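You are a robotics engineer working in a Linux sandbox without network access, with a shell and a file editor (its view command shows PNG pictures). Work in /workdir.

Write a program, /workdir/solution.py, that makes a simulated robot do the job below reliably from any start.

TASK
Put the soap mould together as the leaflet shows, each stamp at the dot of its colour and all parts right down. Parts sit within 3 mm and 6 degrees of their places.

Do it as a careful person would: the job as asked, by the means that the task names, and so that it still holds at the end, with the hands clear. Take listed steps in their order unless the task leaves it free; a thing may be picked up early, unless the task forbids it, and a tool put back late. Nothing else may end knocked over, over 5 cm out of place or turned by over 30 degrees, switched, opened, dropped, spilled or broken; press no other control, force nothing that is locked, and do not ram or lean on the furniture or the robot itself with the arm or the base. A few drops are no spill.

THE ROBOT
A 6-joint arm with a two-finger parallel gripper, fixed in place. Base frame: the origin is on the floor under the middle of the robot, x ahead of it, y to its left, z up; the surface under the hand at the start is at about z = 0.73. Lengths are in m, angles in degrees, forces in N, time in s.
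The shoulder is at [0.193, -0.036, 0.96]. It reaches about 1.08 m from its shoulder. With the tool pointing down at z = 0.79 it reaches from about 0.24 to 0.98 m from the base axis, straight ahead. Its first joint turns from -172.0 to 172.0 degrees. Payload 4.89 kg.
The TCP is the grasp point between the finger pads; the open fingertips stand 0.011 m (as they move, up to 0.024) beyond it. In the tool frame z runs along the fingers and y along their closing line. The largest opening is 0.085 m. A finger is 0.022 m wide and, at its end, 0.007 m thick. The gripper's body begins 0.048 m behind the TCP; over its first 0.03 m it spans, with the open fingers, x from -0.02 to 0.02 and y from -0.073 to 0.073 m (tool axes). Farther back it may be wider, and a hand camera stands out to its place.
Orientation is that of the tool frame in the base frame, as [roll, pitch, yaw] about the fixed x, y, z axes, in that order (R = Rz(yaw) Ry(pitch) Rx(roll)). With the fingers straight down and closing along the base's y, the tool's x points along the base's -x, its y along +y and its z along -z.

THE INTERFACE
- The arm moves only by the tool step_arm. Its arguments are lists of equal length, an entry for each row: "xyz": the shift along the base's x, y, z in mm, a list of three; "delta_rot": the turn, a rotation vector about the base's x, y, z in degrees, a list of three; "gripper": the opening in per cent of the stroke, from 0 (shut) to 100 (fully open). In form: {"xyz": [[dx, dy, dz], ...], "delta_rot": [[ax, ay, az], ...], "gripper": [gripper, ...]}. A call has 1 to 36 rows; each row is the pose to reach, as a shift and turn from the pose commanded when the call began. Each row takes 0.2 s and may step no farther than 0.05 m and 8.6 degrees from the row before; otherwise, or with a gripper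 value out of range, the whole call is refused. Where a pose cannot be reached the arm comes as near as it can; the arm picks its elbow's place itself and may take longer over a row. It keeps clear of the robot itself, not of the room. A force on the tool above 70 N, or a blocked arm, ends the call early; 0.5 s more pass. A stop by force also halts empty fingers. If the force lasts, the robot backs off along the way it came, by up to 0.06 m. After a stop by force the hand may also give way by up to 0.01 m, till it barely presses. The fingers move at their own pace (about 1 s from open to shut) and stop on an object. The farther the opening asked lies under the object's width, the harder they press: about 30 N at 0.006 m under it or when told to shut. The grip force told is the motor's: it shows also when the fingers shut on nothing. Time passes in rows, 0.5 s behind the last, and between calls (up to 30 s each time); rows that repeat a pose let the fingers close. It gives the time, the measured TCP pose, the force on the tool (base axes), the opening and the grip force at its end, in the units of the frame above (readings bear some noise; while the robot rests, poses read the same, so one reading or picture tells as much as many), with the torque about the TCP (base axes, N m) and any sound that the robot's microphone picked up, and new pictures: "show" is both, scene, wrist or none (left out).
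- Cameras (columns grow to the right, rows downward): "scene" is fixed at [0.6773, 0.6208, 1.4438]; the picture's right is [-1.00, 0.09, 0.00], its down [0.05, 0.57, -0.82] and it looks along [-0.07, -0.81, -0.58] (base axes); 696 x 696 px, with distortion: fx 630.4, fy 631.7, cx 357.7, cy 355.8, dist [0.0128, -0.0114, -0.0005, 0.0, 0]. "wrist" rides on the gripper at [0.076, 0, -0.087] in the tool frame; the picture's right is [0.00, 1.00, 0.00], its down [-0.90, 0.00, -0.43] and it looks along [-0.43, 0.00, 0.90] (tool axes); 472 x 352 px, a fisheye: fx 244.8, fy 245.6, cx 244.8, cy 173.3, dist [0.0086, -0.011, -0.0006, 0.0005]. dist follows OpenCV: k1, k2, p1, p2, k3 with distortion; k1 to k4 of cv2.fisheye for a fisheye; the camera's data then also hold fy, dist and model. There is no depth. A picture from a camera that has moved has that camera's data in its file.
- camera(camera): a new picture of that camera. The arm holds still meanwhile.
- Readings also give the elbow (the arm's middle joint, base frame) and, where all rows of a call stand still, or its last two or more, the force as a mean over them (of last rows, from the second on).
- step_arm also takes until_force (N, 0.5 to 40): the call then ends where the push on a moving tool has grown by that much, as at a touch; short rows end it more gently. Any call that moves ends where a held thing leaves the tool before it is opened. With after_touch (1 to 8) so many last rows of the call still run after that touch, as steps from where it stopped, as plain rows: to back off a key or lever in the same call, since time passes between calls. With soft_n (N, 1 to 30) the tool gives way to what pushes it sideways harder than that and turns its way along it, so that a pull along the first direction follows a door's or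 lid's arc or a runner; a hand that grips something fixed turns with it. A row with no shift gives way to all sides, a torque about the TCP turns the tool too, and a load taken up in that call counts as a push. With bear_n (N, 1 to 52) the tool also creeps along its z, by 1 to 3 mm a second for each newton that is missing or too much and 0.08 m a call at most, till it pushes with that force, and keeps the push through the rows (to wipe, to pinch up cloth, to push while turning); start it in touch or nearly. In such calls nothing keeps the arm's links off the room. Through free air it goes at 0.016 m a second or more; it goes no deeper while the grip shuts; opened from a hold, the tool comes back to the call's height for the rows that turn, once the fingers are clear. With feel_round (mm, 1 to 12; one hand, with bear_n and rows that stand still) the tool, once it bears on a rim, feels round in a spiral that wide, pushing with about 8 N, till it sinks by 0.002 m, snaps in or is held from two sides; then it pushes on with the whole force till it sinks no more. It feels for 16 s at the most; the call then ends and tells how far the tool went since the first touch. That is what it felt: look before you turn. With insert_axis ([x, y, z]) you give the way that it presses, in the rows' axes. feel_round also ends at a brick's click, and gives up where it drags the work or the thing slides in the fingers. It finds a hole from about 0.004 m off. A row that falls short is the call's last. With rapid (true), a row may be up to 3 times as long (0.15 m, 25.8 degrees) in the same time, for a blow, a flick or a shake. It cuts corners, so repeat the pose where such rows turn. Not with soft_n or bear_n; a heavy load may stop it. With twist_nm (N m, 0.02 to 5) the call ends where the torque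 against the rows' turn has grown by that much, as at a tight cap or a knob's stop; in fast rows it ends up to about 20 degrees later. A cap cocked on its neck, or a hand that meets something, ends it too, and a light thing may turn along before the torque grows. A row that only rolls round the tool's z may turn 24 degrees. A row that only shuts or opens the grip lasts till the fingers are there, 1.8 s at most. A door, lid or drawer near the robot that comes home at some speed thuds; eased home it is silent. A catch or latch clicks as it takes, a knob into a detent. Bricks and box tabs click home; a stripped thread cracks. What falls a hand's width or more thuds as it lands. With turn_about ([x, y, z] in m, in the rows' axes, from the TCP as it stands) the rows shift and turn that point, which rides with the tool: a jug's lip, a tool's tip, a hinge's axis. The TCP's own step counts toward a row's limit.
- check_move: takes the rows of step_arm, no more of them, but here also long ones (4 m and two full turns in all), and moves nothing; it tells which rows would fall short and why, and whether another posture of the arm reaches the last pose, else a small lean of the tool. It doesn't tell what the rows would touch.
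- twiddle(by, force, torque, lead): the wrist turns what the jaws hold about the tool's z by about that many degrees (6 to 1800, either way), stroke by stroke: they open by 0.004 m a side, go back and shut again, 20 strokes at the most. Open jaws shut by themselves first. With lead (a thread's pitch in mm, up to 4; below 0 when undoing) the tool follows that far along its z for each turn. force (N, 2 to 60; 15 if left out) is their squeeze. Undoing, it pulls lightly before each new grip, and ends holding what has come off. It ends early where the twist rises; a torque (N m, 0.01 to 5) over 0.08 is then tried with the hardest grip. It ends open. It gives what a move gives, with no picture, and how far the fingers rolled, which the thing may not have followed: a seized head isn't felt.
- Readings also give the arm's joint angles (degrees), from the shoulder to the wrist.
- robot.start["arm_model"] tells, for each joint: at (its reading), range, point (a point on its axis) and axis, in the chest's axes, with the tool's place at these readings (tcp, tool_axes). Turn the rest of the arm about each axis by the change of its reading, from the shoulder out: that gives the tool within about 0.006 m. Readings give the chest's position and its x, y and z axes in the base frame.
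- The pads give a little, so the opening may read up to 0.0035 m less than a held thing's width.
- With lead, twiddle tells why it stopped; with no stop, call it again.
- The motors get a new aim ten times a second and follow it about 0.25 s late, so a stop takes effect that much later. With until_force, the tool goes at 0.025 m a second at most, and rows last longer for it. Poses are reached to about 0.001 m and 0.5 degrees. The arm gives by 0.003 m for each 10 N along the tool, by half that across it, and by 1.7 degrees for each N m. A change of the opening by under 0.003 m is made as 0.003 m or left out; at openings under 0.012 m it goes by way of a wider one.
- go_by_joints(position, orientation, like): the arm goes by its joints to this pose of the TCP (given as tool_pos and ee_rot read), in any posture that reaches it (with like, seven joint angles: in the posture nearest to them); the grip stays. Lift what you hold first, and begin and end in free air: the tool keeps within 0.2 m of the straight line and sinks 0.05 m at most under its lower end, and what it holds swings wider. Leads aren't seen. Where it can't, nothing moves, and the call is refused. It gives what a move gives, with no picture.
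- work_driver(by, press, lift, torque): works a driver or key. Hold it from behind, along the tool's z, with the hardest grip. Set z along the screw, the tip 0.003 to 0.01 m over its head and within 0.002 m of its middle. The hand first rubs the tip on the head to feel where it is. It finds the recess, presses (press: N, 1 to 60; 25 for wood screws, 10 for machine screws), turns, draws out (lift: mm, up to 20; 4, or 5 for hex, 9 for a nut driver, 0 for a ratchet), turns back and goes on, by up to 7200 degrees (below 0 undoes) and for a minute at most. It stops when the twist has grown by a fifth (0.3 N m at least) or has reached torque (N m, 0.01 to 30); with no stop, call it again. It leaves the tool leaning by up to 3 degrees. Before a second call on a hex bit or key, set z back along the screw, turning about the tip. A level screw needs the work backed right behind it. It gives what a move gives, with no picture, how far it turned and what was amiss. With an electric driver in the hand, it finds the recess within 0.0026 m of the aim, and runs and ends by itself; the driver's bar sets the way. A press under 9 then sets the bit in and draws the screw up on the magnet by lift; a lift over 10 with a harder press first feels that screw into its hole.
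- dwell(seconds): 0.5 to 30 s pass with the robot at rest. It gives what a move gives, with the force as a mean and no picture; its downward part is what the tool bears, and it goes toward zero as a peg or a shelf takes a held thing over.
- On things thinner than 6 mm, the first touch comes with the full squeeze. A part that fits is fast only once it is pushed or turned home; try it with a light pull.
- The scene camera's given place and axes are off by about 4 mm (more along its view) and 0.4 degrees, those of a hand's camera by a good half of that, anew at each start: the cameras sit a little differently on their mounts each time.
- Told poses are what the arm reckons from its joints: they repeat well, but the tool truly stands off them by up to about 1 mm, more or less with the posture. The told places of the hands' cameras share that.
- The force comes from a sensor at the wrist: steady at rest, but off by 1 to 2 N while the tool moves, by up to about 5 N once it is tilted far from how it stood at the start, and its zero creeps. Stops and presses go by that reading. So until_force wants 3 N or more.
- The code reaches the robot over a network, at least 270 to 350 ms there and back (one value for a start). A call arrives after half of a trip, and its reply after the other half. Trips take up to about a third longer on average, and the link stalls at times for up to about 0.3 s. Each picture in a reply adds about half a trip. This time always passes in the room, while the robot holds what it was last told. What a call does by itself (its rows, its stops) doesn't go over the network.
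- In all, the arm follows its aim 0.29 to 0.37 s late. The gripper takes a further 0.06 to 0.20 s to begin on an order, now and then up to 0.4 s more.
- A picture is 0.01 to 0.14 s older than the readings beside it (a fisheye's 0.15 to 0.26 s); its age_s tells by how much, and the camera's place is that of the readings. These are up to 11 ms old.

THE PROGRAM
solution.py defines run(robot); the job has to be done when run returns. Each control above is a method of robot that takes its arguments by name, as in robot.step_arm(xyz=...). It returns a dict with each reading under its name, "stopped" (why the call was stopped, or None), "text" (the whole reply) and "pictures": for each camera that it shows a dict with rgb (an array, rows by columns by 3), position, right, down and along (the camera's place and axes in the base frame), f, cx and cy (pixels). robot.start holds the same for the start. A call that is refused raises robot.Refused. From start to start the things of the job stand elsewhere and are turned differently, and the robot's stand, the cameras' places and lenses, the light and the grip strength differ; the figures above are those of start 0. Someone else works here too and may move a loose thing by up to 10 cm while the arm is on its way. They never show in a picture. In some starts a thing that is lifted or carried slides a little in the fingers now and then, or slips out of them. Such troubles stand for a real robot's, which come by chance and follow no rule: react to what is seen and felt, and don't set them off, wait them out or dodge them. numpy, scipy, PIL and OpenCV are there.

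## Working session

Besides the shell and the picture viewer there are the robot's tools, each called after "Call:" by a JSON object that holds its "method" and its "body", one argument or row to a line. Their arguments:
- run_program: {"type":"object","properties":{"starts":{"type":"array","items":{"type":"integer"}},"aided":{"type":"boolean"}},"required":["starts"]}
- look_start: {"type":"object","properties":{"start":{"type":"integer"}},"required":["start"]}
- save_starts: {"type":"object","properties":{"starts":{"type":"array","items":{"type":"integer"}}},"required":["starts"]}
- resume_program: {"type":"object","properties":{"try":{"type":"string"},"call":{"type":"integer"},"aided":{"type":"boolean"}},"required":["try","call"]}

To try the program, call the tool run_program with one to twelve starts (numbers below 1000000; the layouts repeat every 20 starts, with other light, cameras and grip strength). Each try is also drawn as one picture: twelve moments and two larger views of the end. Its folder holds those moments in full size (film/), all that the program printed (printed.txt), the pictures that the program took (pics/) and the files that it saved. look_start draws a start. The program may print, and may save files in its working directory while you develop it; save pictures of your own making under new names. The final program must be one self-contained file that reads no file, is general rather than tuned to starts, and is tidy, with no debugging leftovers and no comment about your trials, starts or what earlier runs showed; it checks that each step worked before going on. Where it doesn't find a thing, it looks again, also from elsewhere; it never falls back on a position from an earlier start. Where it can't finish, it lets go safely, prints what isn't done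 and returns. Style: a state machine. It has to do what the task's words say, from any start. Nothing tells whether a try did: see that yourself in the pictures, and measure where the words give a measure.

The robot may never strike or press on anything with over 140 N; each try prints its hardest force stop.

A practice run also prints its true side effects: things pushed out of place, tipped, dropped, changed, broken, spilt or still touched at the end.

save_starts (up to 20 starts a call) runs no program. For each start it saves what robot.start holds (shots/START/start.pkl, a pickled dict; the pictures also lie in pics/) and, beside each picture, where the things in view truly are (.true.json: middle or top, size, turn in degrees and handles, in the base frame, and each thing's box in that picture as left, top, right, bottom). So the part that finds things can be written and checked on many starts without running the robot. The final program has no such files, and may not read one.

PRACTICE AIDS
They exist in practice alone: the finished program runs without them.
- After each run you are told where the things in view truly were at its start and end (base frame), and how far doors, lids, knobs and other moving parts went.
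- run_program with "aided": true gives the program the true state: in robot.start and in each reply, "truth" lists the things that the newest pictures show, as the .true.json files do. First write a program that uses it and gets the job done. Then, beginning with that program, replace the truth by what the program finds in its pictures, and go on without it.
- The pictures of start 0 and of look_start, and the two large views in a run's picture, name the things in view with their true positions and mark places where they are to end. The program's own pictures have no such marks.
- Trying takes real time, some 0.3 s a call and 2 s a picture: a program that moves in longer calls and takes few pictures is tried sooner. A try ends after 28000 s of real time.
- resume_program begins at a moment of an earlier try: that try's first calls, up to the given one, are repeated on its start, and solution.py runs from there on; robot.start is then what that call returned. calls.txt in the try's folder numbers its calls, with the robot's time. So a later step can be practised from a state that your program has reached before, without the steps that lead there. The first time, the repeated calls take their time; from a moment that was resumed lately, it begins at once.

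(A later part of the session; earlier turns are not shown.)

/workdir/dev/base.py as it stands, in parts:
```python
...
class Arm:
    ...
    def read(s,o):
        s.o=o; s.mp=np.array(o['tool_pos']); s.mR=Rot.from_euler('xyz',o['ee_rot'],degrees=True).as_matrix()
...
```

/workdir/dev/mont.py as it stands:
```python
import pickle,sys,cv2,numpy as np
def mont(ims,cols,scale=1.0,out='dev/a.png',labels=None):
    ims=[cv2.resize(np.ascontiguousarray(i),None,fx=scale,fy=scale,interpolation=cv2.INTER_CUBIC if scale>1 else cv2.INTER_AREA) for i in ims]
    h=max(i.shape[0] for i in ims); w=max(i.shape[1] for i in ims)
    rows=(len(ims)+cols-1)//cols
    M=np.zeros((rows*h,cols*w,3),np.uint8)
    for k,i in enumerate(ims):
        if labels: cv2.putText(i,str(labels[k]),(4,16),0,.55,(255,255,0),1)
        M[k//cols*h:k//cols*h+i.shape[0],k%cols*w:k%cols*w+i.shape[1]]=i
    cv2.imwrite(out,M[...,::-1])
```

View /workdir/dev/a.png

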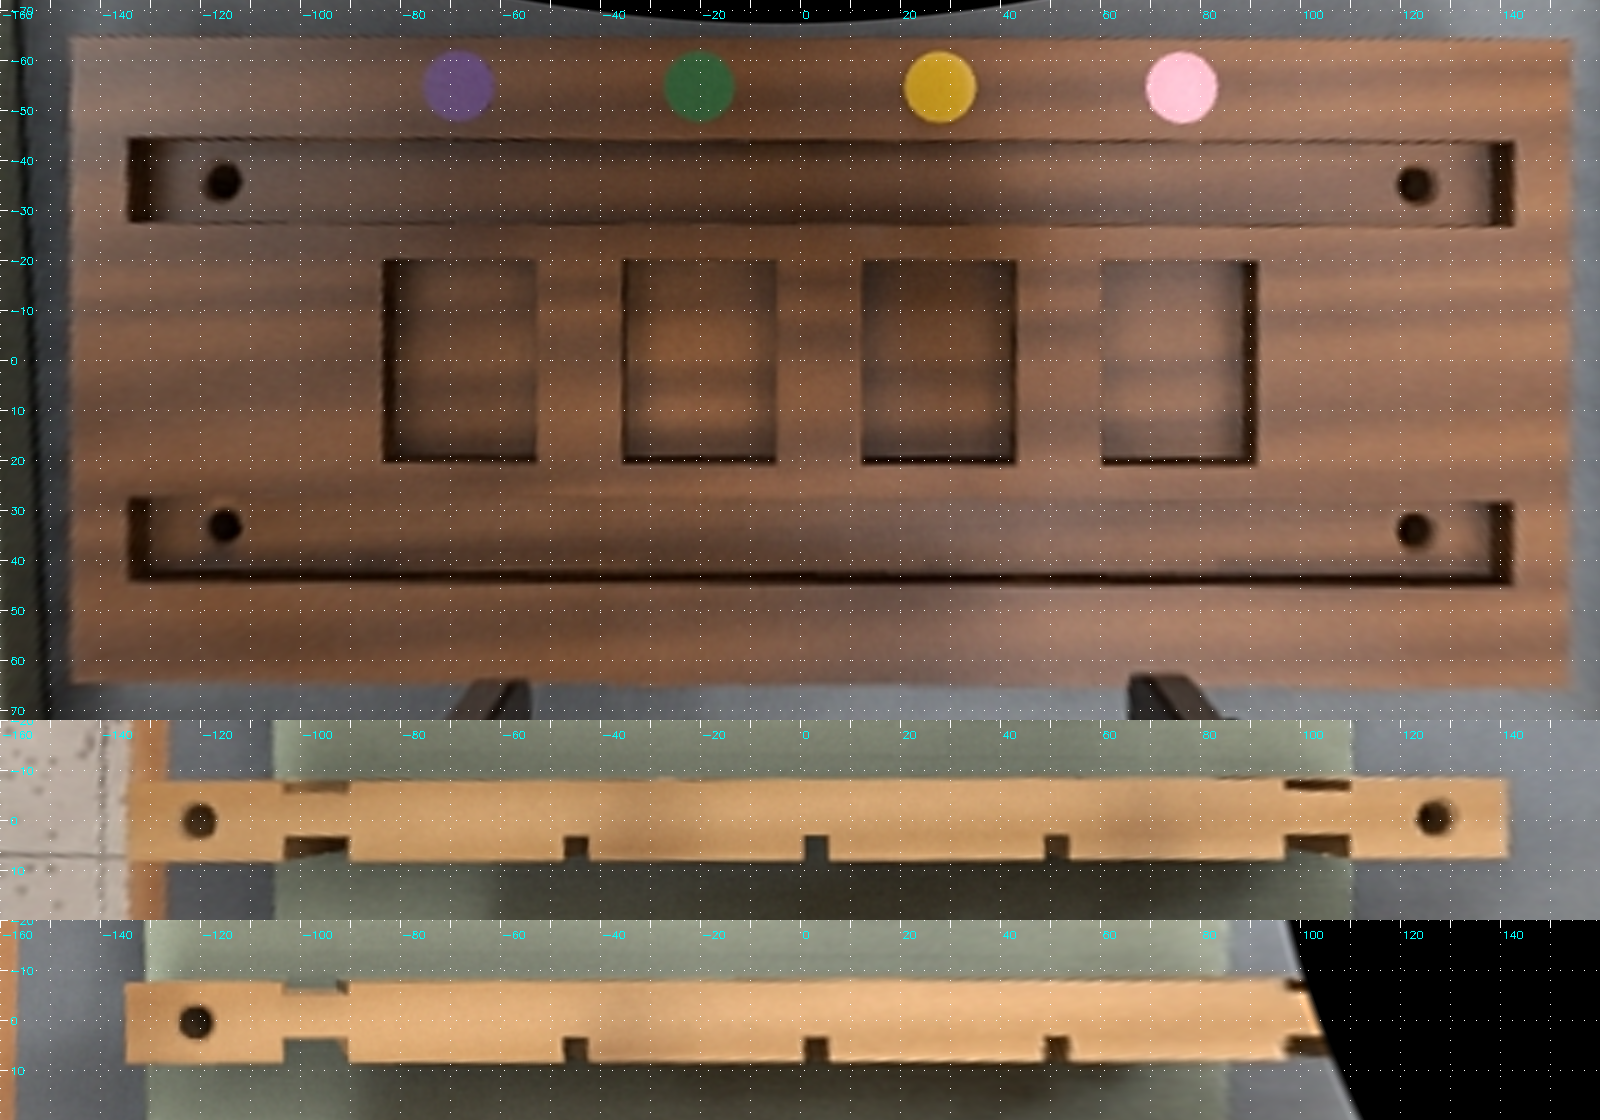

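```bash
cd /workdir
mkdir -p src && cat > src/a_geometry.py <<'EOF'
"""Puts the soap mould together as its leaflet shows.

The hand camera is calibrated on the mould bed. Every thing is found by its colour and then
placed exactly by fitting the edges of its shape. A state machine takes the parts in the
leaflet's order, turns over or fetches those that cannot be taken as they lie, lines each one up
with its seat by sight, lowers it under a force guard and checks it before going on.

Lengths are in mm. A pose is a 4 x 4 matrix.
"""
import itertools
from dataclasses import dataclass, field

import cv2
import numpy as np
from scipy import ndimage
from scipy.spatial import cKDTree
from scipy.spatial.transform import Rotation

UP = np.array([0.0, 0.0, 1.0])


# ---------------------------------------------------------------- poses

def pose(position=(0, 0, 0), rotation=np.eye(3)):
    matrix = np.eye(4)
    matrix[:3, :3] = rotation
    matrix[:3, 3] = position
    return matrix


def shift(x=0.0, y=0.0, z=0.0):
    return pose((x, y, z))


def turn(axis, degrees):
    """A turn about the x, y or z axis."""
    return pose(rotation=Rotation.from_euler(axis, degrees, degrees=True).as_matrix())


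def inverse(matrix):
    back = matrix[:3, :3].T
    return pose(-back @ matrix[:3, 3], back)


def apply(matrix, points):
    return np.asarray(points) @ matrix[:3, :3].T + matrix[:3, 3]


def from_twist(twist):
    """The pose of a shift and a rotation vector."""
    return pose(twist[:3], cv2.Rodrigues(np.array(twist[3:], float))[0])


def to_twist(matrix):
    return np.r_[matrix[:3, 3], Rotation.from_matrix(matrix[:3, :3]).as_rotvec()]


def gap_between(first, second):
    """The distance and the angle in degrees from one pose to another."""
    cosine = (np.sum(first[:3, :3] * second[:3, :3]) - 1) / 2
    return (np.linalg.norm(first[:3, 3] - second[:3, 3]),
            np.degrees(np.arccos(np.clip(cosine, -1, 1))))


def heading(matrix):
    return np.degrees(np.arctan2(matrix[1, 0], matrix[0, 0]))


def unit(vectors):
    return vectors / (np.linalg.norm(vectors, axis=-1, keepdims=True) + 1e-12)


def moved(matrix, offset):
    """The pose shifted along the base axes."""
    return pose(matrix[:3, 3] + offset, matrix[:3, :3])


def box(x, y, z):
    """Low and high corner of a box; a single number stands for a width about zero."""
    return np.array([(-s / 2, s / 2) if np.isscalar(s) else sorted(s) for s in (x, y, z)], float).T


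def corners(bounds):
    return np.array(list(itertools.product(*bounds.T)))


EOF
cat > dev/shape0.py <<'EOF'
class Shape:
    def __init__(self, solids, cuts=(), rings=(), spacing=2.0):
        every = np.array(list(solids) + list(cuts))
        self.bounds = np.array([np.min(np.array(solids)[:, 0], 0), np.max(np.array(solids)[:, 1], 0)])
        self.ticks = [np.unique(np.clip(every[:, :, a], *self.bounds[:, a])) for a in range(3)]
        middles = np.stack(np.meshgrid(*[(t[1:] + t[:-1]) / 2 for t in self.ticks], indexing="ij"), -1)
        def within(boxes):
            return np.any([np.all((middles > b[0]) & (middles < b[1]), -1) for b in boxes], 0) if len(boxes) else np.zeros(middles.shape[:3], bool)
        self.cells = within(solids) & ~within(cuts)
        self.boxes = self._merge()
        self._edges(rings, spacing)

    def _merge(self):
        left, boxes = self.cells.copy(), []
        while left.any():
            low = np.argwhere(left)[0]
            high = low + 1
            for axis in range(3):
                while high[axis] < left.shape[axis]:
                    high[axis] += 1
                    if not self.cells[tuple(map(slice, low, high))].all():
                        high[axis] -= 1
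                        break
            left[tuple(map(slice, low, high))] = False
            boxes.append([[t[i] for t, i in zip(self.ticks, end)] for end in (low, high)])
        return np.array(boxes)

    def _edges(self, rings, spacing):
        padded = np.pad(self.cells, 1)
        points, along, outward, ids = [], [], [], []
        for axis in range(3):
            a, b = (axis + 1) % 3, (axis + 2) % 3
            cells = padded.transpose(axis, a, b)
            for i, j in np.ndindex(len(self.ticks[a]), len(self.ticks[b])):
                around = cells[:, i:i + 2, j:j + 2]
                convex = around.sum((1, 2)) == 1
                changes = np.flatnonzero(np.diff(convex.astype(int)))
                for start, end in changes.reshape(-1, 2):
                    low, high = self.ticks[axis][[start, end]]
                    count = max(1, int(round((high - low - 2) / spacing)))
                    line = np.zeros((count, 3))
                    line[:, axis] = low + 1 + (high - low - 2) * (np.arange(count) + 0.5) / count
                    line[:, a], line[:, b] = self.ticks[a][i], self.ticks[b][j]
                    out = np.zeros(3)
                    out[[a, b]] = 1 - 2 * np.argwhere(around[start + 1])[0]
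                    points.append(line); along.append(np.tile(np.eye(3)[axis], (count, 1)))
                    outward.append(np.tile(out, (count, 1))); ids.append(np.full(count, len(ids)))
        for x, y, z, radius, side in rings:
            angle = np.linspace(0, 2 * np.pi, max(12, int(6.3 * radius / spacing)), endpoint=False)
            radial = np.c_[np.cos(angle), np.sin(angle), 0 * angle]
            points.append((x, y, z) + radius * radial); along.append(np.cross(UP, radial))
            outward.append(np.tile(side * UP, (len(angle), 1))); ids.append(np.full(len(angle), len(ids)))
        self.points, self.along, self.outward, self.ids = map(np.concatenate, (points, along, outward, ids))
EOF
cat > dev/meas.py <<'EOF'
import sys,pickle
exec(open('/workdir/src/a_geometry.py').read()); exec(open('/workdir/dev/shape0.py').read())
class View:
    def __init__(s,p,gamma=1.0):
        R=np.array([p['right'],p['down'],p['along']]).T; u,_,vt=np.linalg.svd(R)
        s.told=pose(np.array(p['position'])*1000,u@vt); s.q=dict(p); s.rgb=p['rgb']
        s.im=((s.rgb/255.)**gamma*255).astype(np.float32); s.d=np.eye(4)
        dark=(s.rgb.max(2)<55); lab,n=ndimage.label(ndimage.binary_opening(dark,iterations=2))
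        keep=np.unique(np.r_[lab[-1],lab[0,[0,-1]]]); s.block=ndimage.binary_dilation(np.isin(lab,keep[keep>0]),iterations=8)
    @property
    def T(s): return s.told@s.d
    def pix(s,c):
        q=s.q; r=np.hypot(c[...,0],c[...,1])+1e-12; th=np.arctan2(r,c[...,2]); k=q['dist']; t2=th*th
        d=th*(1+t2*(k[0]+t2*(k[1]+t2*(k[2]+t2*k[3]))))/r
        return np.stack([q['f']*d*c[...,0]+q['cx'],q['fy']*d*c[...,1]+q['cy']],-1)
def hidden(pts,eye,boxes):
    d=eye-pts; d=np.where(abs(d)<1e-9,1e-9,d)
    t=(boxes[None]-pts[:,None,None])/d[:,None,None]
    a=t.min(2).max(2); b=t.max(2).min(2)
    return ((b>np.maximum(a,0))&(a<1)).any(1)
def match(sh,T,v,reach):
    C=inverse(v.T)@T; eye=inverse(C)[:3,3]
    vis=~hidden(sh.points+.03*sh.outward,eye,sh.boxes)
    idx=np.flatnonzero(vis); c=apply(C,sh.points[idx]); uv=v.pix(c)
    ok=(uv[:,0]>6)&(uv[:,0]<465)&(uv[:,1]>6)&(uv[:,1]<345); idx,c,uv=idx[ok],c[ok],uv[ok]
    ok=~v.block[uv[:,1].astype(int),uv[:,0].astype(int)]; idx,c,uv=idx[ok],c[ok],uv[ok]
    if len(idx)<3: return None
    J=np.stack([(v.pix(c+e*.01)-uv)/.01 for e in np.eye(3)],-1)
    t=np.einsum('nij,nj->ni',J,sh.along[idx]@C[:3,:3].T); n=unit(t)[:,::-1]*[1,-1]
    dd=uv[None]-uv[:,None]; dn=abs(np.einsum('ijk,ik->ij',dd,n)); dt=abs(np.einsum('ijk,ik->ij',dd,unit(t)))
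    near=((sh.ids[idx][None]!=sh.ids[idx][:,None])&(dn<3.5)&(dt<3)).any(1)
    s=np.arange(-reach-1,reach+1.01,.25); m=(uv[:,None]+s[None,:,None]*n[:,None]).astype(np.float32)
    prof=sum(cv2.remap(v.im,(m[...,0]-k*n[:,None,1]).astype(np.float32),(m[...,1]+k*n[:,None,0]).astype(np.float32),cv2.INTER_CUBIC) for k in (-1,0,1))/3
    g=np.linalg.norm(ndimage.gaussian_filter1d(prof,2.4,axis=1,order=1,mode='nearest'),axis=2)*4
    k=np.argmax(g[:,3:-3]*np.exp(-.5*(s[3:-3]/reach)**2),1)+3
    ar=np.arange(len(k))
    for _ in range(4): k=np.clip(k+(g[ar,k+1]>g[ar,k]).astype(int)-(g[ar,k-1]>g[ar,k]),1,len(s)-2)
    a,b,cc=g[ar,k-1],g[ar,k],g[ar,k+1]; off=s[k]+.25*np.clip(.5*(a-cc)/(a-2*b+cc-1e-9),-1,1)
    w=np.clip((b-4)/15,0,1)*~near
    G=np.einsum('ni,nij->nj',n,J)
    pol=np.sign((prof[ar,np.minimum(k+4,len(s)-1)]-prof[ar,np.maximum(k-4,0)]).sum(1))
    return dict(idx=idx,c=c,uv=uv,n=n,off=off,w=w,G=G,Gl=G@C[:3,:3],pol=pol)
def fit(sh,T,views,cal=False,sched=(8,6,4,3,2,2,1.5,1.5,1.5),dims=False,pr=None):
    for reach in sched:
        A=[];r=[];W=[];ms=[]
        for v in views:
            m=match(sh,T,v,reach); ms.append(m)
            if m is None: continue
            A.append(np.c_[m['Gl'],np.cross(sh.points[m['idx']],m['Gl']),-m['G'],np.cross(m['G'],m['c'])]); r.append(m['off']); W.append(m['w'])
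        A=np.vstack(A); r=np.concatenate(r); W=np.concatenate(W)
        if not cal: A=A[:,:6]
        x=np.zeros(A.shape[1])
        for it in range(6):
            w=W/(1+((r-A@x)/(reach/4))**2)
            x=np.linalg.solve((A.T*w)@A+np.diag(([.01]*3+[30]*3)*2)[:len(x),:len(x)],(A.T*w)@r)
        T=T@from_twist(x[:6])
        if cal:
            for v in views: v.d=v.d@from_twist(x[6:])
    e=r-A@x
    print('n',int(W.sum()),'rms',np.sqrt((w*e*e).sum()/w.sum()).round(3),'pos',T[:3,3].round(2),'rpy',Rotation.from_matrix(T[:3,:3]).as_euler('xyz',degrees=True).round(2))
    if dims:
        ms=[m for m in ms if m]; P=np.vstack([sh.points[m['idx']] for m in ms]); Gl=np.vstack([m['Gl'] for m in ms]); al=np.vstack([sh.along[m['idx']] for m in ms])
        cols=[];names=[]
        for a in range(3):
            for t in np.unique(abs(sh.ticks[a]) if (a in dims) else sh.ticks[a]):
                sel=((abs(P[:,a]) if a in dims else P[:,a])==t)&(al[:,a]==0)
                if (W*sel).sum()>4: cols.append(Gl[:,a]*sel*(np.sign(P[:,a]) if a in dims else 1)); names.append(('xyz'[a],t,int((W*sel).sum())))
        cols.append(np.concatenate([m['pol'] for m in ms])); names.append(('bias',0,0))
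        B=np.c_[np.array(cols).T,A[:,:6]]; y=np.zeros(B.shape[1])
        for it in range(10):
            w=W/(1+((e-B@y)/.4)**2); y=np.linalg.solve((B.T*w)@B+np.eye(len(y))*.3,(B.T*w)@e)
        print('  '.join('%s%g>%.2f(%d)'%(n[0],n[1],n[1]+d,n[2]) for n,d in zip(names,y)), 'rms',np.sqrt((w*(e-B@y)**2).sum()/w.sum()).round(3))
    return T
def draw(sh,T,v,im=None,sc=2):
    if im is None: im=cv2.resize(v.rgb,None,fx=sc,fy=sc,interpolation=cv2.INTER_CUBIC)
    m=match(sh,T,v,1.5)
    if m:
        for p,w in zip(m['uv'],m['w']):
            q=np.round((p+.5)*sc-.5).astype(int); im[q[1],q[0]]=(0,255,255) if w>0 else (255,0,255)
    return im
BED=Shape([box(300,130,(-22,0))],[box((x-15.5,x+15.5),41,(-4,0)) for x in (-72,-24,24,72)]+[box(277,(y-8.5,y+8.5),(-5,0)) for y in (-36,36)],
  [(x,-55,0,7,1) for x in (-72,-24,24,72)]+[(x,y,-5,3.5,1) for x in (-124,124) for y in (-36,36)],3)
LONG=Shape([box(276,16,45)],[box((x-2.5,x+2.5),(3,8),45) for x in (-48,0,48)]+[box((x-6.5,x+6.5),y,45) for x in (-100,100) for y in ((3,8),(-8,-5.5))],
  [(x,0,s*22.5,3.5,s) for x in (-124,124) for s in (1,-1)])
EOF
cat > dev/t1.py <<'EOF'
exec(open('/workdir/dev/meas.py').read())
L=pickle.load(open('runs/003_start2/log.pkl','rb'))
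for gamma in (1.0,2.2):
    V=[View(o['pictures']['wrist'],gamma) for t,o in L[:-1]]
    T=shift(639,-224,752)@turn('z',-134)
    T=fit(BED,T,V[:14],True,dims=(0,1),sched=(10,8,8,6,4,3,2,2,1.5,1.5,1.5)); d=V[0].d; print(to_twist(d)*[1,1,1,57.3,57.3,57.3])
    for v in V: v.d=d
    if gamma==1:
        for v in V[:14]: fit(BED,T,[v],sched=(2,1.5,1.5))
    T=fit(LONG,shift(841,41,764.5)@turn('z',-46),V[24:32],dims=(0,))
    T=fit(LONG,shift(919,59,764.5)@turn('z',-49),V[24:32],dims=(0,))
EOF
python3 dev/t1.py
```

```text
n 9181 rms 0.287 pos [ 638.89 -224.59  733.29] rpy [-1.900e-01  1.000e-02 -1.339e+02]
x8.5>8.42(256)  x39.5>39.60(312)  x56.5>56.37(222)  x87.5>87.52(260)  x138.5>138.55(155)  x150>150.01(736)  y20.5>20.58(862)  y27.5>27.19(1362)  y44.5>44.61(2148)  y65>64.82(1787)  z-5>-5.48(462)  z0>0.24(8719)  bias0>0.10(0) rms 0.232
[ 2.87626094 -8.51390345 16.67497279 -0.17132613  0.12055751  0.10443345]
n 706 rms 0.251 pos [ 638.75 -224.85  733.2 ] rpy [-1.5000e-01  1.2000e-01 -1.3388e+02]
n 665 rms 0.263 pos [ 638.85 -224.73  733.3 ] rpy [-2.2000e-01  6.0000e-02 -1.3386e+02]
n 795 rms 0.266 pos [ 638.81 -224.64  733.33] rpy [-5.0000e-02  4.0000e-02 -1.3388e+02]
n 595 rms 0.26 pos [ 639.05 -224.37  733.31] rpy [  -0.15    0.   -133.92]
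n 603 rms 0.292 pos [ 639.03 -224.81  733.5 ] rpy [-2.8000e-01 -7.0000e-02 -1.3392e+02]
n 330 rms 0.237 pos [ 638.96 -224.53  733.62] rpy [  -0.37   -0.14 -133.92]
n 557 rms 0.263 pos [ 638.77 -224.46  733.37] rpy [-2.5000e-01  4.0000e-02 -1.3391e+02]
n 622 rms 0.274 pos [ 638.85 -224.62  733.26] rpy [-3.1000e-01  1.0000e-01 -1.3391e+02]
n 791 rms 0.289 pos [ 639.08 -224.47  733.28] rpy [-2.400e-01 -4.000e-02 -1.339e+02]
n 645 rms 0.271 pos [ 639.08 -224.45  733.52] rpy [  -0.36   -0.21 -133.86]
n 866 rms 0.276 pos [ 638.98 -224.56  733.29] rpy [-1.1000e-01 -1.0000e-01 -1.3387e+02]
n 720 rms 0.269 pos [ 638.95 -224.49  733.11] rpy [-2.2000e-01 -1.1000e-01 -1.3383e+02]
n 536 rms 0.286 pos [ 638.81 -224.72  733.58] rpy [-3.600e-01 -7.000e-02 -1.339e+02]
n 746 rms 0.256 pos [ 638.82 -224.65  733.16] rpy [-1.8000e-01  7.0000e-02 -1.3386e+02]
n 1649 rms 0.447 pos [841.27  42.76 761.51] rpy [ 5.160e+00 -1.000e-02 -4.626e+01]
x2.5>1.76(7)  x45.5>44.99(5)  x50.5>50.30(12)  x93.5>93.96(45)  x106.5>106.13(58)  x138>137.45(22)  y-8>-7.96(1042)  y-5.5>-5.99(36)  y3>2.32(16)  y8>7.17(471)  z-22.5>-21.12(314)  z22.5>21.72(1198)  bias0>0.24(0) rms 0.329
n 1652 rms 0.501 pos [919.04  60.21 757.58] rpy [-16.    -0.06 -48.95]
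x93.5>93.03(127)  x106.5>105.95(124)  x138>137.25(130)  y-8>-7.08(1538)  y-5.5>-5.88(43)  y8>6.30(56)  z-22.5>-20.79(526)  z22.5>21.40(748)  bias0>-0.02(0) rms 0.471
n 8009 rms 0.325 pos [ 638.88 -224.66  727.09] rpy [-1.900e-01  1.000e-02 -1.339e+02]
x8.5>8.43(227)  x39.5>39.61(295)  x56.5>56.38(203)  x87.5>87.56(248)  x138.5>138.64(151)  x150>150.02(645)  y20.5>20.59(798)  y27.5>27.25(1084)  y44.5>44.64(2006)  y65>64.83(1405)  z-5>-5.55(379)  z0>0.21(7630)  bias0>0.21(0) rms 0.224
[  2.86543991 -11.33955135  22.36684027  -0.18871473   0.12332757
   0.10260586]
n 1165 rms 0.561 pos [840.54  43.22 760.8 ] rpy [  6.09   1.81 -44.87]
x2.5>3.06(13)  x45.5>45.70(4)  x50.5>50.49(5)  x93.5>93.53(38)  x106.5>106.47(27)  x138>137.73(17)  y-8>-8.06(750)  y-5.5>-6.21(25)  y3>2.95(19)  y8>6.29(290)  z-22.5>-21.72(163)  z22.5>21.93(908)  bias0>0.04(0) rms 0.383
n 1140 rms 0.478 pos [922.66  65.46 758.06] rpy [  7.08  -0.13 -48.9 ]
x93.5>93.02(75)  x106.5>107.00(93)  x138>137.29(98)  y-8>-7.05(1044)  y-5.5>-5.16(29)  y8>8.51(45)  z-22.5>-22.93(196)  z22.5>22.67(678)  bias0>-0.53(0) rms 0.453
```

```bash
cd /workdir && sed -i 's/x=np.linalg.solve((A.T\*w)@A+np.diag((\[.01\]\*3+\[30\]\*3)\*2)\[:len(x),:len(x)\],(A.T\*w)@r)/x=np.linalg.solve((A.T*w)@A+np.diag([.01,.01,1e9 if cal else .01]+[1e12 if cal else 30]*2+[30]+[.01]*3+[30]*3)[:len(x),:len(x)],(A.T*w)@r)/' dev/meas.py && cat > dev/t1.py <<'EOF'
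exec(open('/workdir/dev/meas.py').read())
np.set_printoptions(suppress=True,precision=3)
from mont import mont
L=pickle.load(open('runs/003_start2/log.pkl','rb'))
V=[View(o['pictures']['wrist']) for t,o in L[:-1]]
T=shift(639,-224,752)@turn('z',-134)
T=fit(BED,T,V[:14],True,dims=(0,1),sched=(10,8,8,6,4,3,2,2,1.5,1.5,1.5)); d=V[0].d; print(to_twist(d)*[1,1,1,57.3,57.3,57.3])
for v in V: v.d=d
sc=(3,2,2,1.5,1.5,1.5)
T=fit(LONG,shift(841,41,764.5)@turn('z',-46),V[24:32],dims=(0,),sched=sc)
T=fit(LONG,shift(919,59,764.5)@turn('z',-49),V[24:32],dims=(0,),sched=sc)
ST=Shape([box(42,54,(-8,0))])
ims=[]
for p,yaw,vs in (((339,-271,755),-156,[14,15,19,20]),((381,-357,755),161,[17,18,19,20])):
    T=fit(ST,shift(*p)@turn('z',yaw),[V[i] for i in vs],dims=(0,1),sched=sc)
DV=Shape([box(4,65,(-28,12)),box(4,24,(12,28))])
D=[]
for p in ((491,-365,770),(445,-411,770)):
    D.append(fit(DV,shift(*p)@turn('z',-135),[V[i] for i in (17,18,19,20)],dims=(0,1),sched=sc))
YK=Shape([box(12,94,(8,16)),box(12,(42,47),(-16,8)),box(12,(-42,-47),(-16,8))])
Y=fit(YK,shift(765,-260,746)@turn('z',-64),[V[i] for i in (1,2,4,5,6,32,33,34)],dims=(0,1),sched=sc)
SW=Shape([box(12,65,40)])
fit(SW,shift(846,-51,762)@turn('z',-136),[V[i] for i in (24,25,26,27,28,31)],dims=(0,1),sched=sc)
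mont([draw(ST,T,V[19],draw(DV,D[1],V[19],draw(DV,D[0],V[19],sc=3),sc=3),sc=3)[100:700,300:1100],draw(ST,T,V[20],draw(DV,D[1],V[20],draw(DV,D[0],V[20],sc=3),sc=3),sc=3)[100:700,350:1150],draw(YK,Y,V[34],sc=5)[400:900,600:1400],draw(YK,Y,V[1],sc=5)[1100:1600,600:1400]],2)
EOF
cd dev && cd .. && PYTHONPATH=dev python3 dev/t1.py
```

```text
Traceback (most recent call last):
  File "/workdir/dev/t1.py", line 1, in <module>
    exec(open('/workdir/dev/meas.py').read())
    ~~~~^^^^^^^^^^^^^^^^^^^^^^^^^^^^^^^^^^^^^
  File "<string>", line 2, in <module>
  File "<string>", line 13, in <module>
ModuleNotFoundError: No module named 'cv2'
```

View /workdir/dev/a.png

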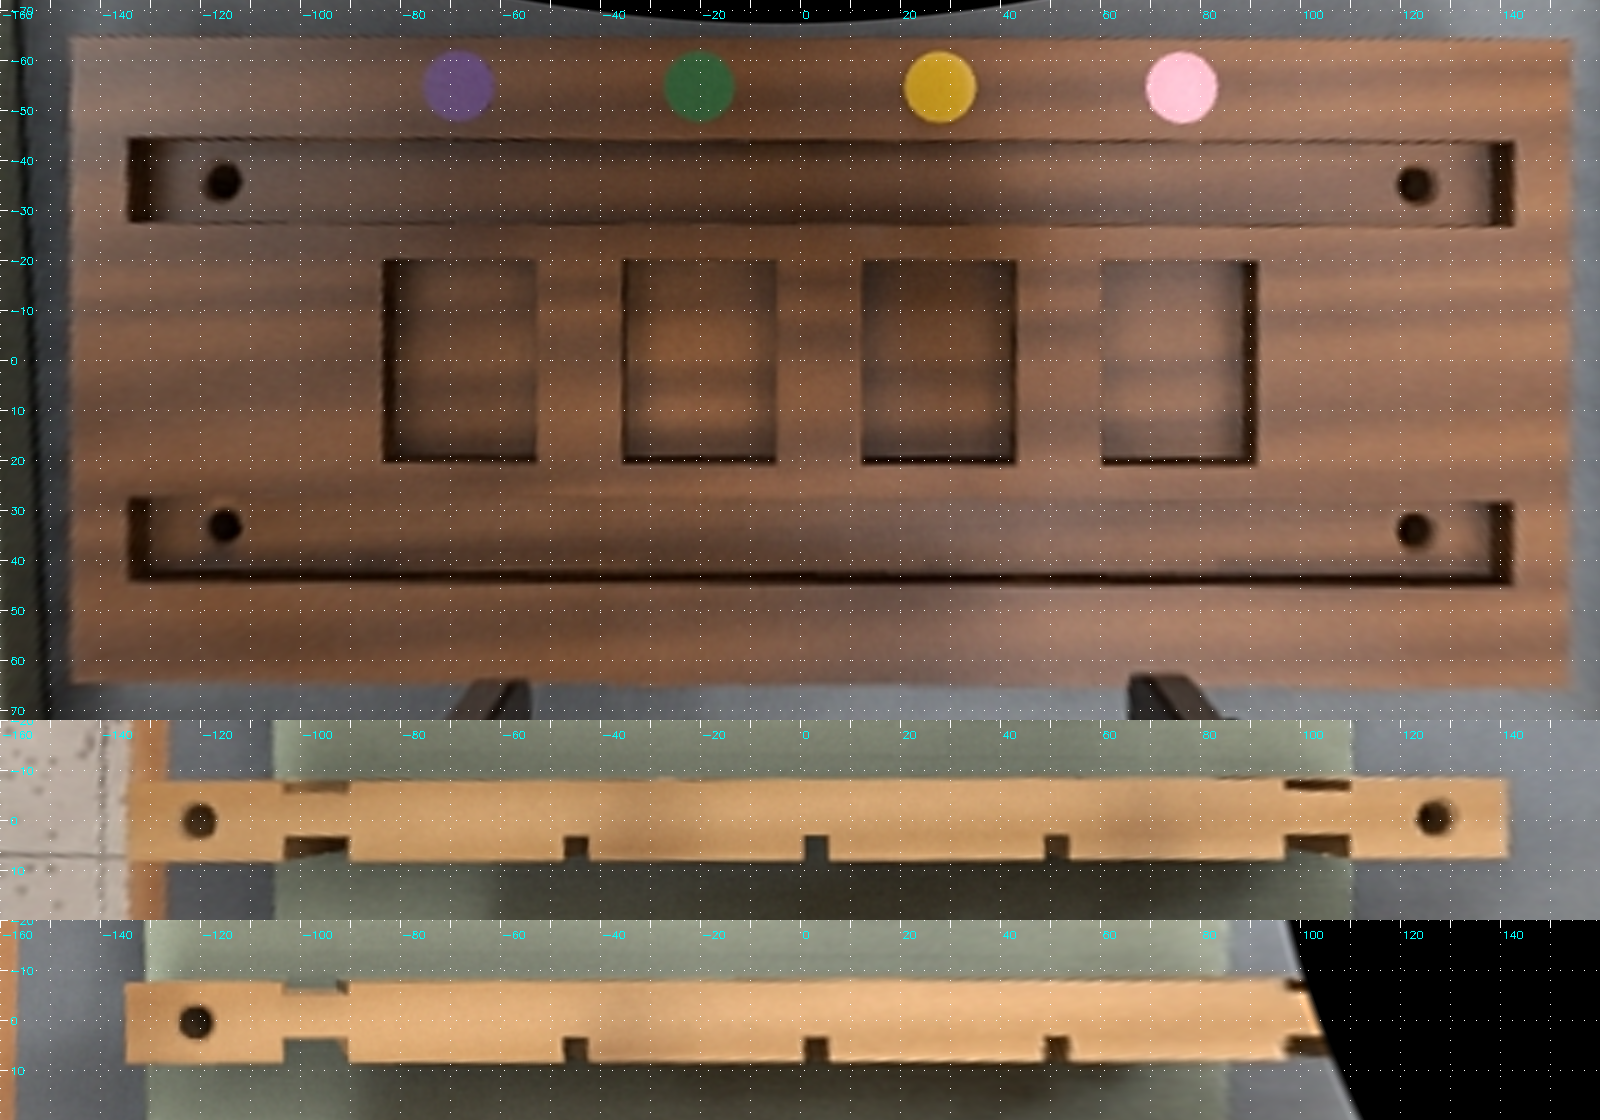

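```bash
cd /workdir; python3 dev/t1.py
```

```text
n 9178 rms 0.291 pos [ 638.87 -224.5   752.  ] rpy [  -0.      0.   -133.89]
x8.5>8.41(256)  x39.5>39.60(312)  x56.5>56.37(222)  x87.5>87.52(260)  x138.5>138.54(155)  x150>150.00(736)  y20.5>20.58(862)  y27.5>27.19(1361)  y44.5>44.61(2149)  y65>64.82(1786)  z-5>-5.47(461)  z0>0.24(8717)  bias0>0.10(0) rms 0.233
[ 2.88  -0.416 -0.209 -0.159  0.125  0.089]
n 2317 rms 0.283 pos [841.23  41.3  764.59] rpy [  1.56  -0.02 -46.22]
x45.5>45.49(4)  x50.5>50.64(9)  x93.5>93.49(42)  x106.5>106.54(96)  x138>137.80(134)  y-8>-7.80(1262)  y-5.5>-5.36(39)  y3>3.08(40)  y8>8.12(768)  z-22.5>-20.84(330)  z22.5>21.64(1775)  bias0>-0.12(0) rms 0.252
n 2917 rms 0.265 pos [919.29  59.29 764.65] rpy [  1.22   0.05 -48.97]
x93.5>93.33(73)  x106.5>106.91(186)  x138>138.11(250)  y-8>-7.69(1926)  y-5.5>-5.41(69)  y3>3.22(30)  y8>8.11(715)  z-22.5>-21.85(672)  z22.5>22.06(1787)  bias0>-0.00(0) rms 0.22
n 211 rms 0.2 pos [ 339.35 -270.82  755.63] rpy [  -0.08    0.37 -156.5 ]
x21>20.88(130)  y27>26.66(80)  z-8>-8.14(54)  z0>0.19(156)  bias0>-0.03(0) rms 0.196
n 286 rms 0.15 pos [ 380.98 -357.53  755.49] rpy [ -0.21   0.38 161.28]
x21>20.84(167)  y27>26.81(119)  z-8>-7.93(64)  z0>0.03(222)  bias0>-0.06(0) rms 0.11
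n 272 rms 0.331 pos [ 491.43 -364.91  769.89] rpy [   0.85   -4.53 -134.93]
x2>1.87(272)  y12>12.93(14)  y32.5>32.85(59)  z-28>-26.46(49)  z12>11.49(90)  z28>27.41(59)  bias0>-0.13(0) rms 0.261
n 311 rms 0.355 pos [ 445.11 -411.03  770.54] rpy [   2.22   -5.67 -134.76]
x2>1.94(311)  y12>12.06(13)  y32.5>32.63(96)  z-28>-26.06(75)  z12>11.21(70)  z28>27.15(55)  bias0>-0.03(0) rms 0.324
n 863 rms 0.339 pos [ 765.03 -259.89  745.7 ] rpy [ -0.09   0.02 -63.92]
x6>5.74(813)  y42>41.80(36)  y47>46.89(146)  z-16>-14.33(11)  z8>6.62(154)  z16>16.00(563)  bias0>-0.13(0) rms 0.27
n 495 rms 0.279 pos [845.71 -51.05 762.24] rpy [   0.14   -0.27 -136.1 ]
x6>5.95(473)  y32.5>32.37(154)  z-20>-18.39(142)  z20>19.09(221)  bias0>0.06(0) rms 0.227
```

View /workdir/dev/a.png

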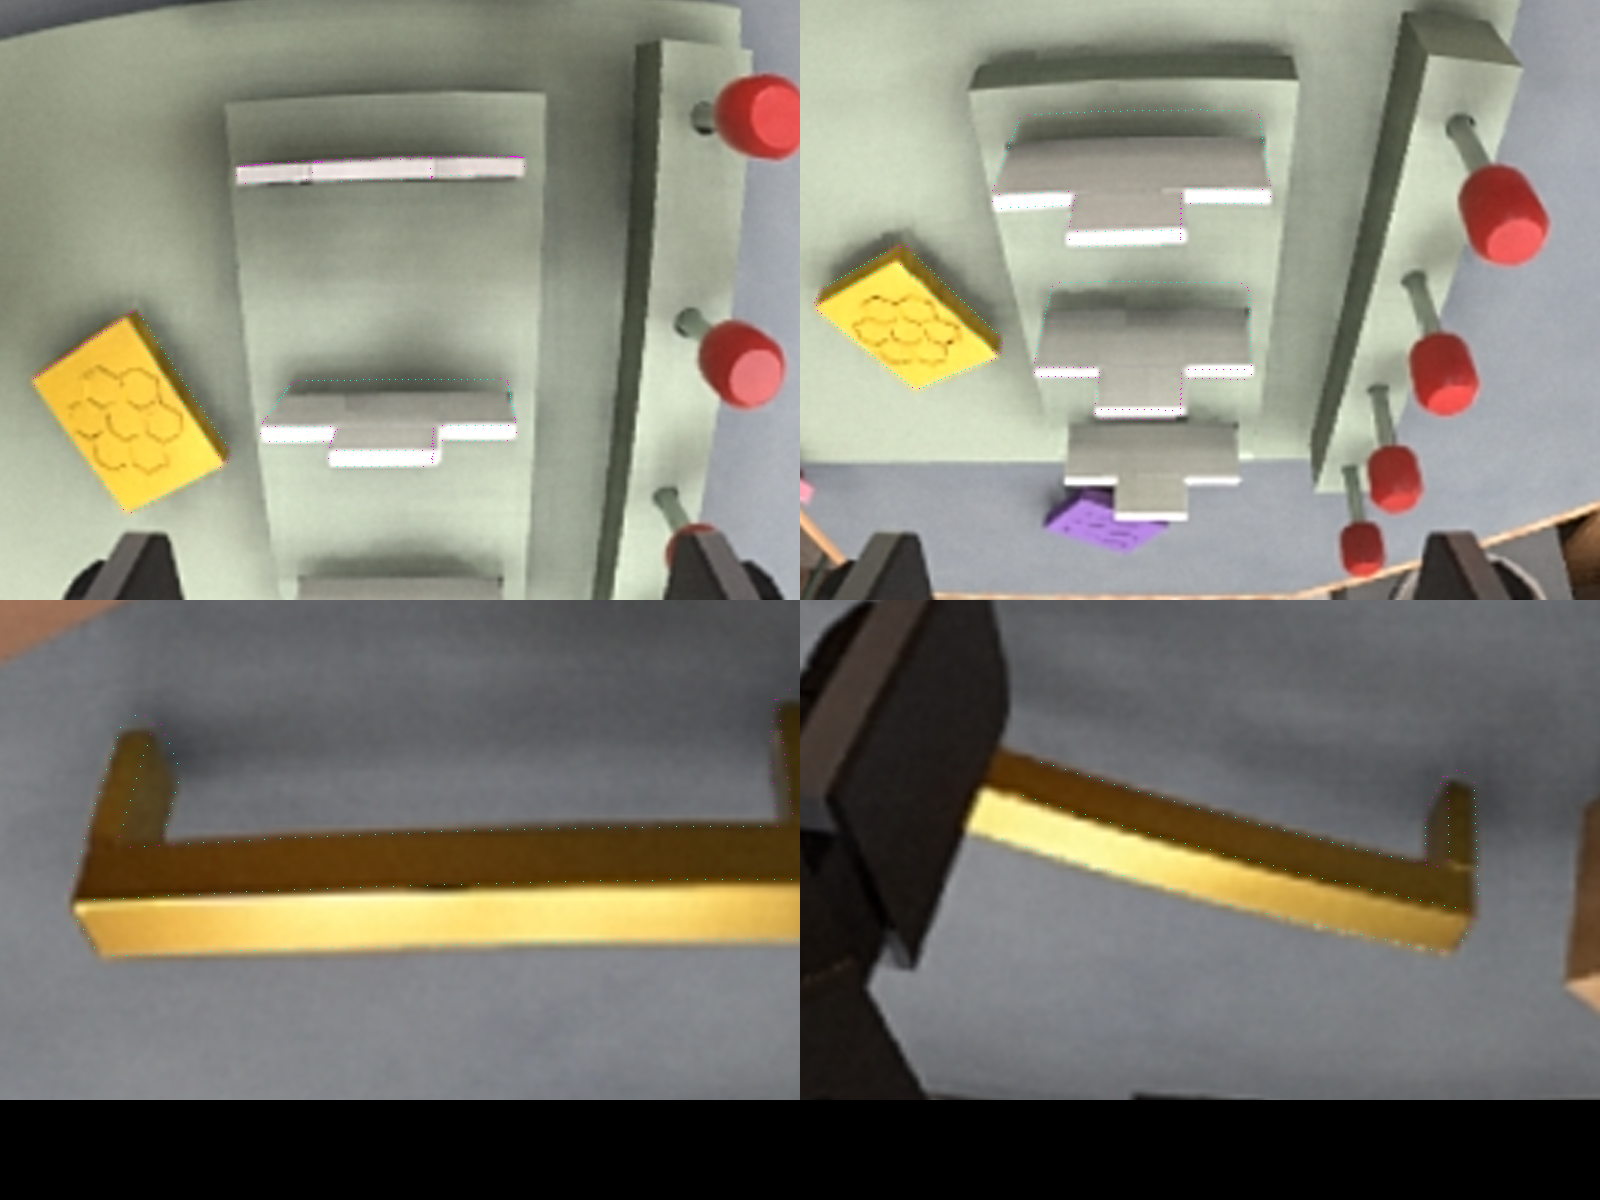

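```bash
cd /workdir && cat > src/d_arm.py <<'EOF'
# ---------------------------------------------------------------- the arm

DOWN = turn("y", 180)


def tip_reach(opening):
    """How far the fingertips stand beyond the TCP; they swing forward as the jaws close."""
    return np.sqrt(57.5 ** 2 - (opening / 2 - 5.7) ** 2) - 33.0


class Kinematics:
    """Closed-form model of the arm with the elbow up, its lengths taken from the robot's own data."""

    def __init__(self, start):
        model = start["arm_model"]
        points = np.array(model["point"]) * 1000
        side = np.array(model["axis"][1])
        self.base = np.array(start["chest position"]) * 1000 + points[0]
        self.upper, self.fore = (np.linalg.norm(np.cross(points[j] - points[i], side))
                                 for i, j in ((1, 3), (3, 4)))
        self.offset = (points[5] - points[0]) @ side
        self.link = abs((points[6] - points[5]) @ np.array(model["axis"][5]))
        self.hand = (np.array(model["tcp"]) * 1000 - points[5]) @ np.array(model["axis"][6])
        limits = np.delete(np.array(model["range"]), 2, 0) + [4, -4]
        limits[2, 0], limits[4] = 14, (25, 155)
        self.limits = np.radians(limits)

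    def _plane(self, first):
        zero = np.zeros_like(first)
        return (np.stack([np.cos(first), np.sin(first), zero], -1),
                np.stack([-np.sin(first), np.cos(first), zero], -1))

    def solve(self, tools):
        """Joint angles for tool poses, and whether each pose is within reach."""
        across, axis = tools[..., :3, 0], tools[..., :3, 2]
        wrist = tools[..., :3, 3] - self.hand * axis - self.base
        radius = np.maximum(np.hypot(wrist[..., 0], wrist[..., 1]), self.offset)
        first = np.arctan2(wrist[..., 1], wrist[..., 0]) - np.arcsin(self.offset / radius)
        out, side = self._plane(first)
        link = unit(np.cross(axis, side))
        end = wrist - self.link * link
        far, high = np.sum(end * out, -1), end[..., 2]
        bend = np.arccos(np.clip((far ** 2 + high ** 2 - self.upper ** 2 - self.fore ** 2)
                                 / (2 * self.upper * self.fore), -1, 1))
        second = np.arctan2(far, high) - np.arctan2(self.fore * np.sin(bend),
                                                    self.upper + self.fore * np.cos(bend))
        fourth = second + bend - np.arctan2(-link[..., 2], np.sum(link * out, -1))
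        fifth = np.arccos(np.clip(np.sum(axis * side, -1), -1, 1))
        sixth = np.arctan2(np.sum(np.cross(across, link) * axis, -1), -np.sum(link * across, -1))
        joints = np.stack([first, second, bend, fourth, fifth, sixth], -1)
        within = np.all((joints > self.limits[:, 0]) & (joints < self.limits[:, 1]), -1)
        return joints, within & (far > 230)

    def reaches(self, tools):
        return self.solve(np.asarray(tools))[1]

    def _chain(self, joints):
        out, side = self._plane(joints[0])

        def leaning(angle):
            return np.sin(angle) * out + np.cos(angle) * UP

        elbow = self.base + self.upper * leaning(joints[1])
        end = elbow + self.fore * leaning(joints[1] + joints[2])
        link = leaning(joints[1] + joints[2] - joints[3] + np.pi / 2)
        axis = np.sin(joints[4]) * np.cross(side, link) + np.cos(joints[4]) * side
        return elbow, end, end + self.offset * side, link, axis

    def tool(self, joints):
        _, _, knee, link, axis = self._chain(joints)
        across = -link * np.cos(joints[5]) - np.cross(axis, link) * np.sin(joints[5])
        return pose(knee + self.link * link + self.hand * axis,
                    np.c_[across, np.cross(axis, across), axis])

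    def balls(self, tool):
        """Centres and radii of balls that enclose the forearm and the wrist."""
        elbow, end, knee, link, axis = self._chain(self.solve(tool)[0])
        wrist = knee + self.link * link
        centres = np.vstack([np.linspace(elbow, end, 7), np.linspace(end, knee, 3)[1:],
                             [knee - 20 * link, wrist, wrist + 50 * axis, wrist + 95 * axis]])
        return centres, np.r_[np.full(11, 58.0), 52, 48, 44]


class Arm:
    """Moves the tool along given poses and keeps the latest readings."""

    def __init__(self, robot):
        self.robot = robot
        self.model = Kinematics(robot.start)
        self._read(robot.start)
        self.aim = self.tool.copy()
        self.jaws = 85.0

    def _read(self, reply):
        rotation = Rotation.from_euler("xyz", reply["ee_rot"], degrees=True).as_matrix()
        self.tool = pose(np.array(reply["tool_pos"]) * 1000, rotation)
        self.force = np.array(reply["ft_force"])
        self.moment = np.array(reply["moment"])
        self.opening = reply["opening"] * 1000
        self.squeeze = reply["gripper_force"]
        self.reply = reply

    def run(self, rows, **options):
        """Steps through the poses; says whether the last one was reached without a stop."""
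        for start in range(0, len(rows), 36):
            chunk = np.array(rows[start:start + 36])
            turns = Rotation.from_matrix(chunk[:, :3, :3] @ self.aim[:3, :3].T)
            self._read(self.robot.step_arm(xyz=(chunk[:, :3, 3] - self.aim[:3, 3]).tolist(),
                                           delta_rot=turns.as_rotvec(degrees=True).tolist(),
                                           gripper=[self.jaws / 0.85] * len(chunk), **options))
            distance, angle = gap_between(self.tool, chunk[-1])
            if self.reply["stopped"] or distance > 8 or angle > 4:
                self.aim = self.tool.copy()
                return False
            self.aim = chunk[-1]
        return True

    def rows(self, waypoints, step):
        """Rows along straight legs through the waypoints, easing in and out of each leg."""
        rows, here = [], self.aim
        for there in waypoints:
            twist = to_twist(inverse(here) @ there)
            length = max(np.linalg.norm(twist[:3]), np.degrees(np.linalg.norm(twist[3:])) * 5.5)
            count = int(np.ceil(length / step + 1e-9))
            rows += [here @ from_twist(twist * (i + 1) / count) for i in range(count)]
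            here = there
        return rows

    def go(self, *waypoints, step=40.0, **options):
        return self.run(self.rows(waypoints, step), **options)

    def set_jaws(self, opening):
        self.jaws = float(np.clip(opening, 0, 85))
        self.run([self.aim] * 2)

    def swing(self, start, end, straight=1.0):
        """Poses from start to end with the wrist turning the way that its joints allow."""
        first, last = self.model.solve(np.array([start, end]))[0]
        count = int(max(gap_between(start, end)[0] / 36, np.degrees(abs(last - first).max()) / 6.5)) + 1
        path = []
        for share in np.arange(1, count) / count:
            tool = self.model.tool(first + share * (last - first))
            line = start[:3, 3] + share * (end[:3, 3] - start[:3, 3])
            path.append(moved(tool, straight * (line - tool[:3, 3])))
        return path + [end]


EOF
cat src/a_geometry.py src/d_arm.py > solution.py; cat >> solution.py <<'EOF'
import pickle
def run(robot):
    np.set_printoptions(suppress=True,precision=2,linewidth=150)
    a=Arm(robot); log=[]
    print(vars(a.model)); print(np.degrees(a.model.solve(a.tool)[0]),robot.start['joint angles'], gap_between(a.model.tool(a.model.solve(a.tool)[0]),a.tool))
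    truth={}
    def upd(o):
        cnt={}
        for t in o.get('truth',[]):
            i=cnt.get(t['name'],0); cnt[t['name']]=i+1; truth[t['name'],i]=t
    def shot(tag,cam='wrist'):
        o=robot.camera(camera=cam); log.append((tag,o,a.tool.copy(),a.opening)); return o
    def get(n,i=0):
        upd(robot.camera(camera='scene'))
        t=[v for k,v in truth.items() if n in k[0] and k[1]==i][0]
        return shift(*(np.array(t['centre'])*1000))@turn('z',t['yaw'])
    def travel(T):
        ok=a.go(*a.swing(a.aim,T,0.5))
        if not ok: print('travel stop',a.reply['text'])
    upd(robot.start)
    sc=robot.start['pictures']['scene']; eye=sc['position']*1000; al=sc['along']
    home=shift(550,-150,1000)@DOWN
    travel(home)
    B=get('bed')
    # tip offset and small moves
    spot=B@shift(20,-105,0); spot=shift(spot[0,3],spot[1,3],775)@DOWN
    travel(moved(spot,UP*60)); a.go(spot)
    for op in (85,54,12):
        a.set_jaws(op); print('jaws',op,a.opening,a.reply['clock'])
        z=730+tip_reach(op); a.go(moved(spot,UP*(z+4-775)))
        a.go(moved(spot,UP*(z-4-775)),step=1,until_force=4); print(op,a.tool[2,3]-730,a.force,a.reply['stopped'],a.reply['clock'])
        a.run([a.aim]*3); print('   hold',a.tool[2,3]-730,a.force)
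        a.go(spot)
    for d in ([0,0,0,0,0,0],[.2,0,0,0,0,0],[.2,0,0,0,0,0],[.2,0,0,0,0,0],[-.2,0,0,0,0,0],[-.2,0,0,0,0,0],[0,.3,0,0,0,0],[0,-.3,0,0,0,0],[0,0,0,0,0,.1],[0,0,0,0,0,.1],[0,0,0,0,0,-.1],[0,0,0,0,0,-.1],[0,0,-5,0,0,0],[0,0,5,0,0,0],[0,0,0,0,0,0],[0,0,-5,0,0,0]):
        a.go(a.aim@from_twist(np.array(d)*[1,1,1,.01745,.01745,.01745])); print(d,to_twist(inverse(a.aim)@a.tool)*[1,1,1,57.3,57.3,57.3],a.force)
    a.go(moved(spot,UP*150))
    for name,i,yaw,w,ztip in (('yellow',0,0,54,-1),('divider',0,90,4,14),('pin',0,0,17,20),('short',1,90,12,5),('long',1,0,16,0),('yoke',0,90,12,7)):
        P=get(name,i)
        c=[P@turn('z',yaw+k)@shift(0,0,ztip+tip_reach(w))@DOWN for k in (0,180)]
        G=min(c,key=lambda g:abs(a.model.solve(g)[0][5]))
        travel(moved(G,UP*110)); a.set_jaws(w+20); a.go(moved(G,UP*30)); shot(name+' pre'); a.go(G,step=5,until_force=6); print(name,'down',a.reply['stopped'])
        f0=a.force; a.set_jaws(max(0,w-8)); print(name,a.opening,a.squeeze,a.force,a.reply['clock']); G=a.aim.copy()
        a.go(moved(G,UP*40),step=10); a.run([a.aim]*4); print('weight',a.force-f0,a.opening); shot(name+' held'); a.go(moved(G,UP*130))
        travel(home)
        for k,(tilt,yw) in enumerate(((45,0),(45,90),(90,0))):
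            h=np.degrees(np.arctan2(-al[1],-al[0]))
            T=shift(*(eye+al*(150 if name!='long' else 190)+UP*25))@turn('z',h)@turn('y',-(tilt+35))@DOWN@turn('z',yw)
            if not a.model.reaches(T): print('no reach',tilt,yw); continue
            travel(T); shot(name,'scene')
        travel(home); travel(moved(G,UP*110)); a.go(moved(G,UP*45)); a.go(G,step=5,until_force=5); a.set_jaws(w+20); a.go(moved(G,UP*110))
    pickle.dump(log,open('log.pkl','wb'))
EOF
```

```text
(no output)
```

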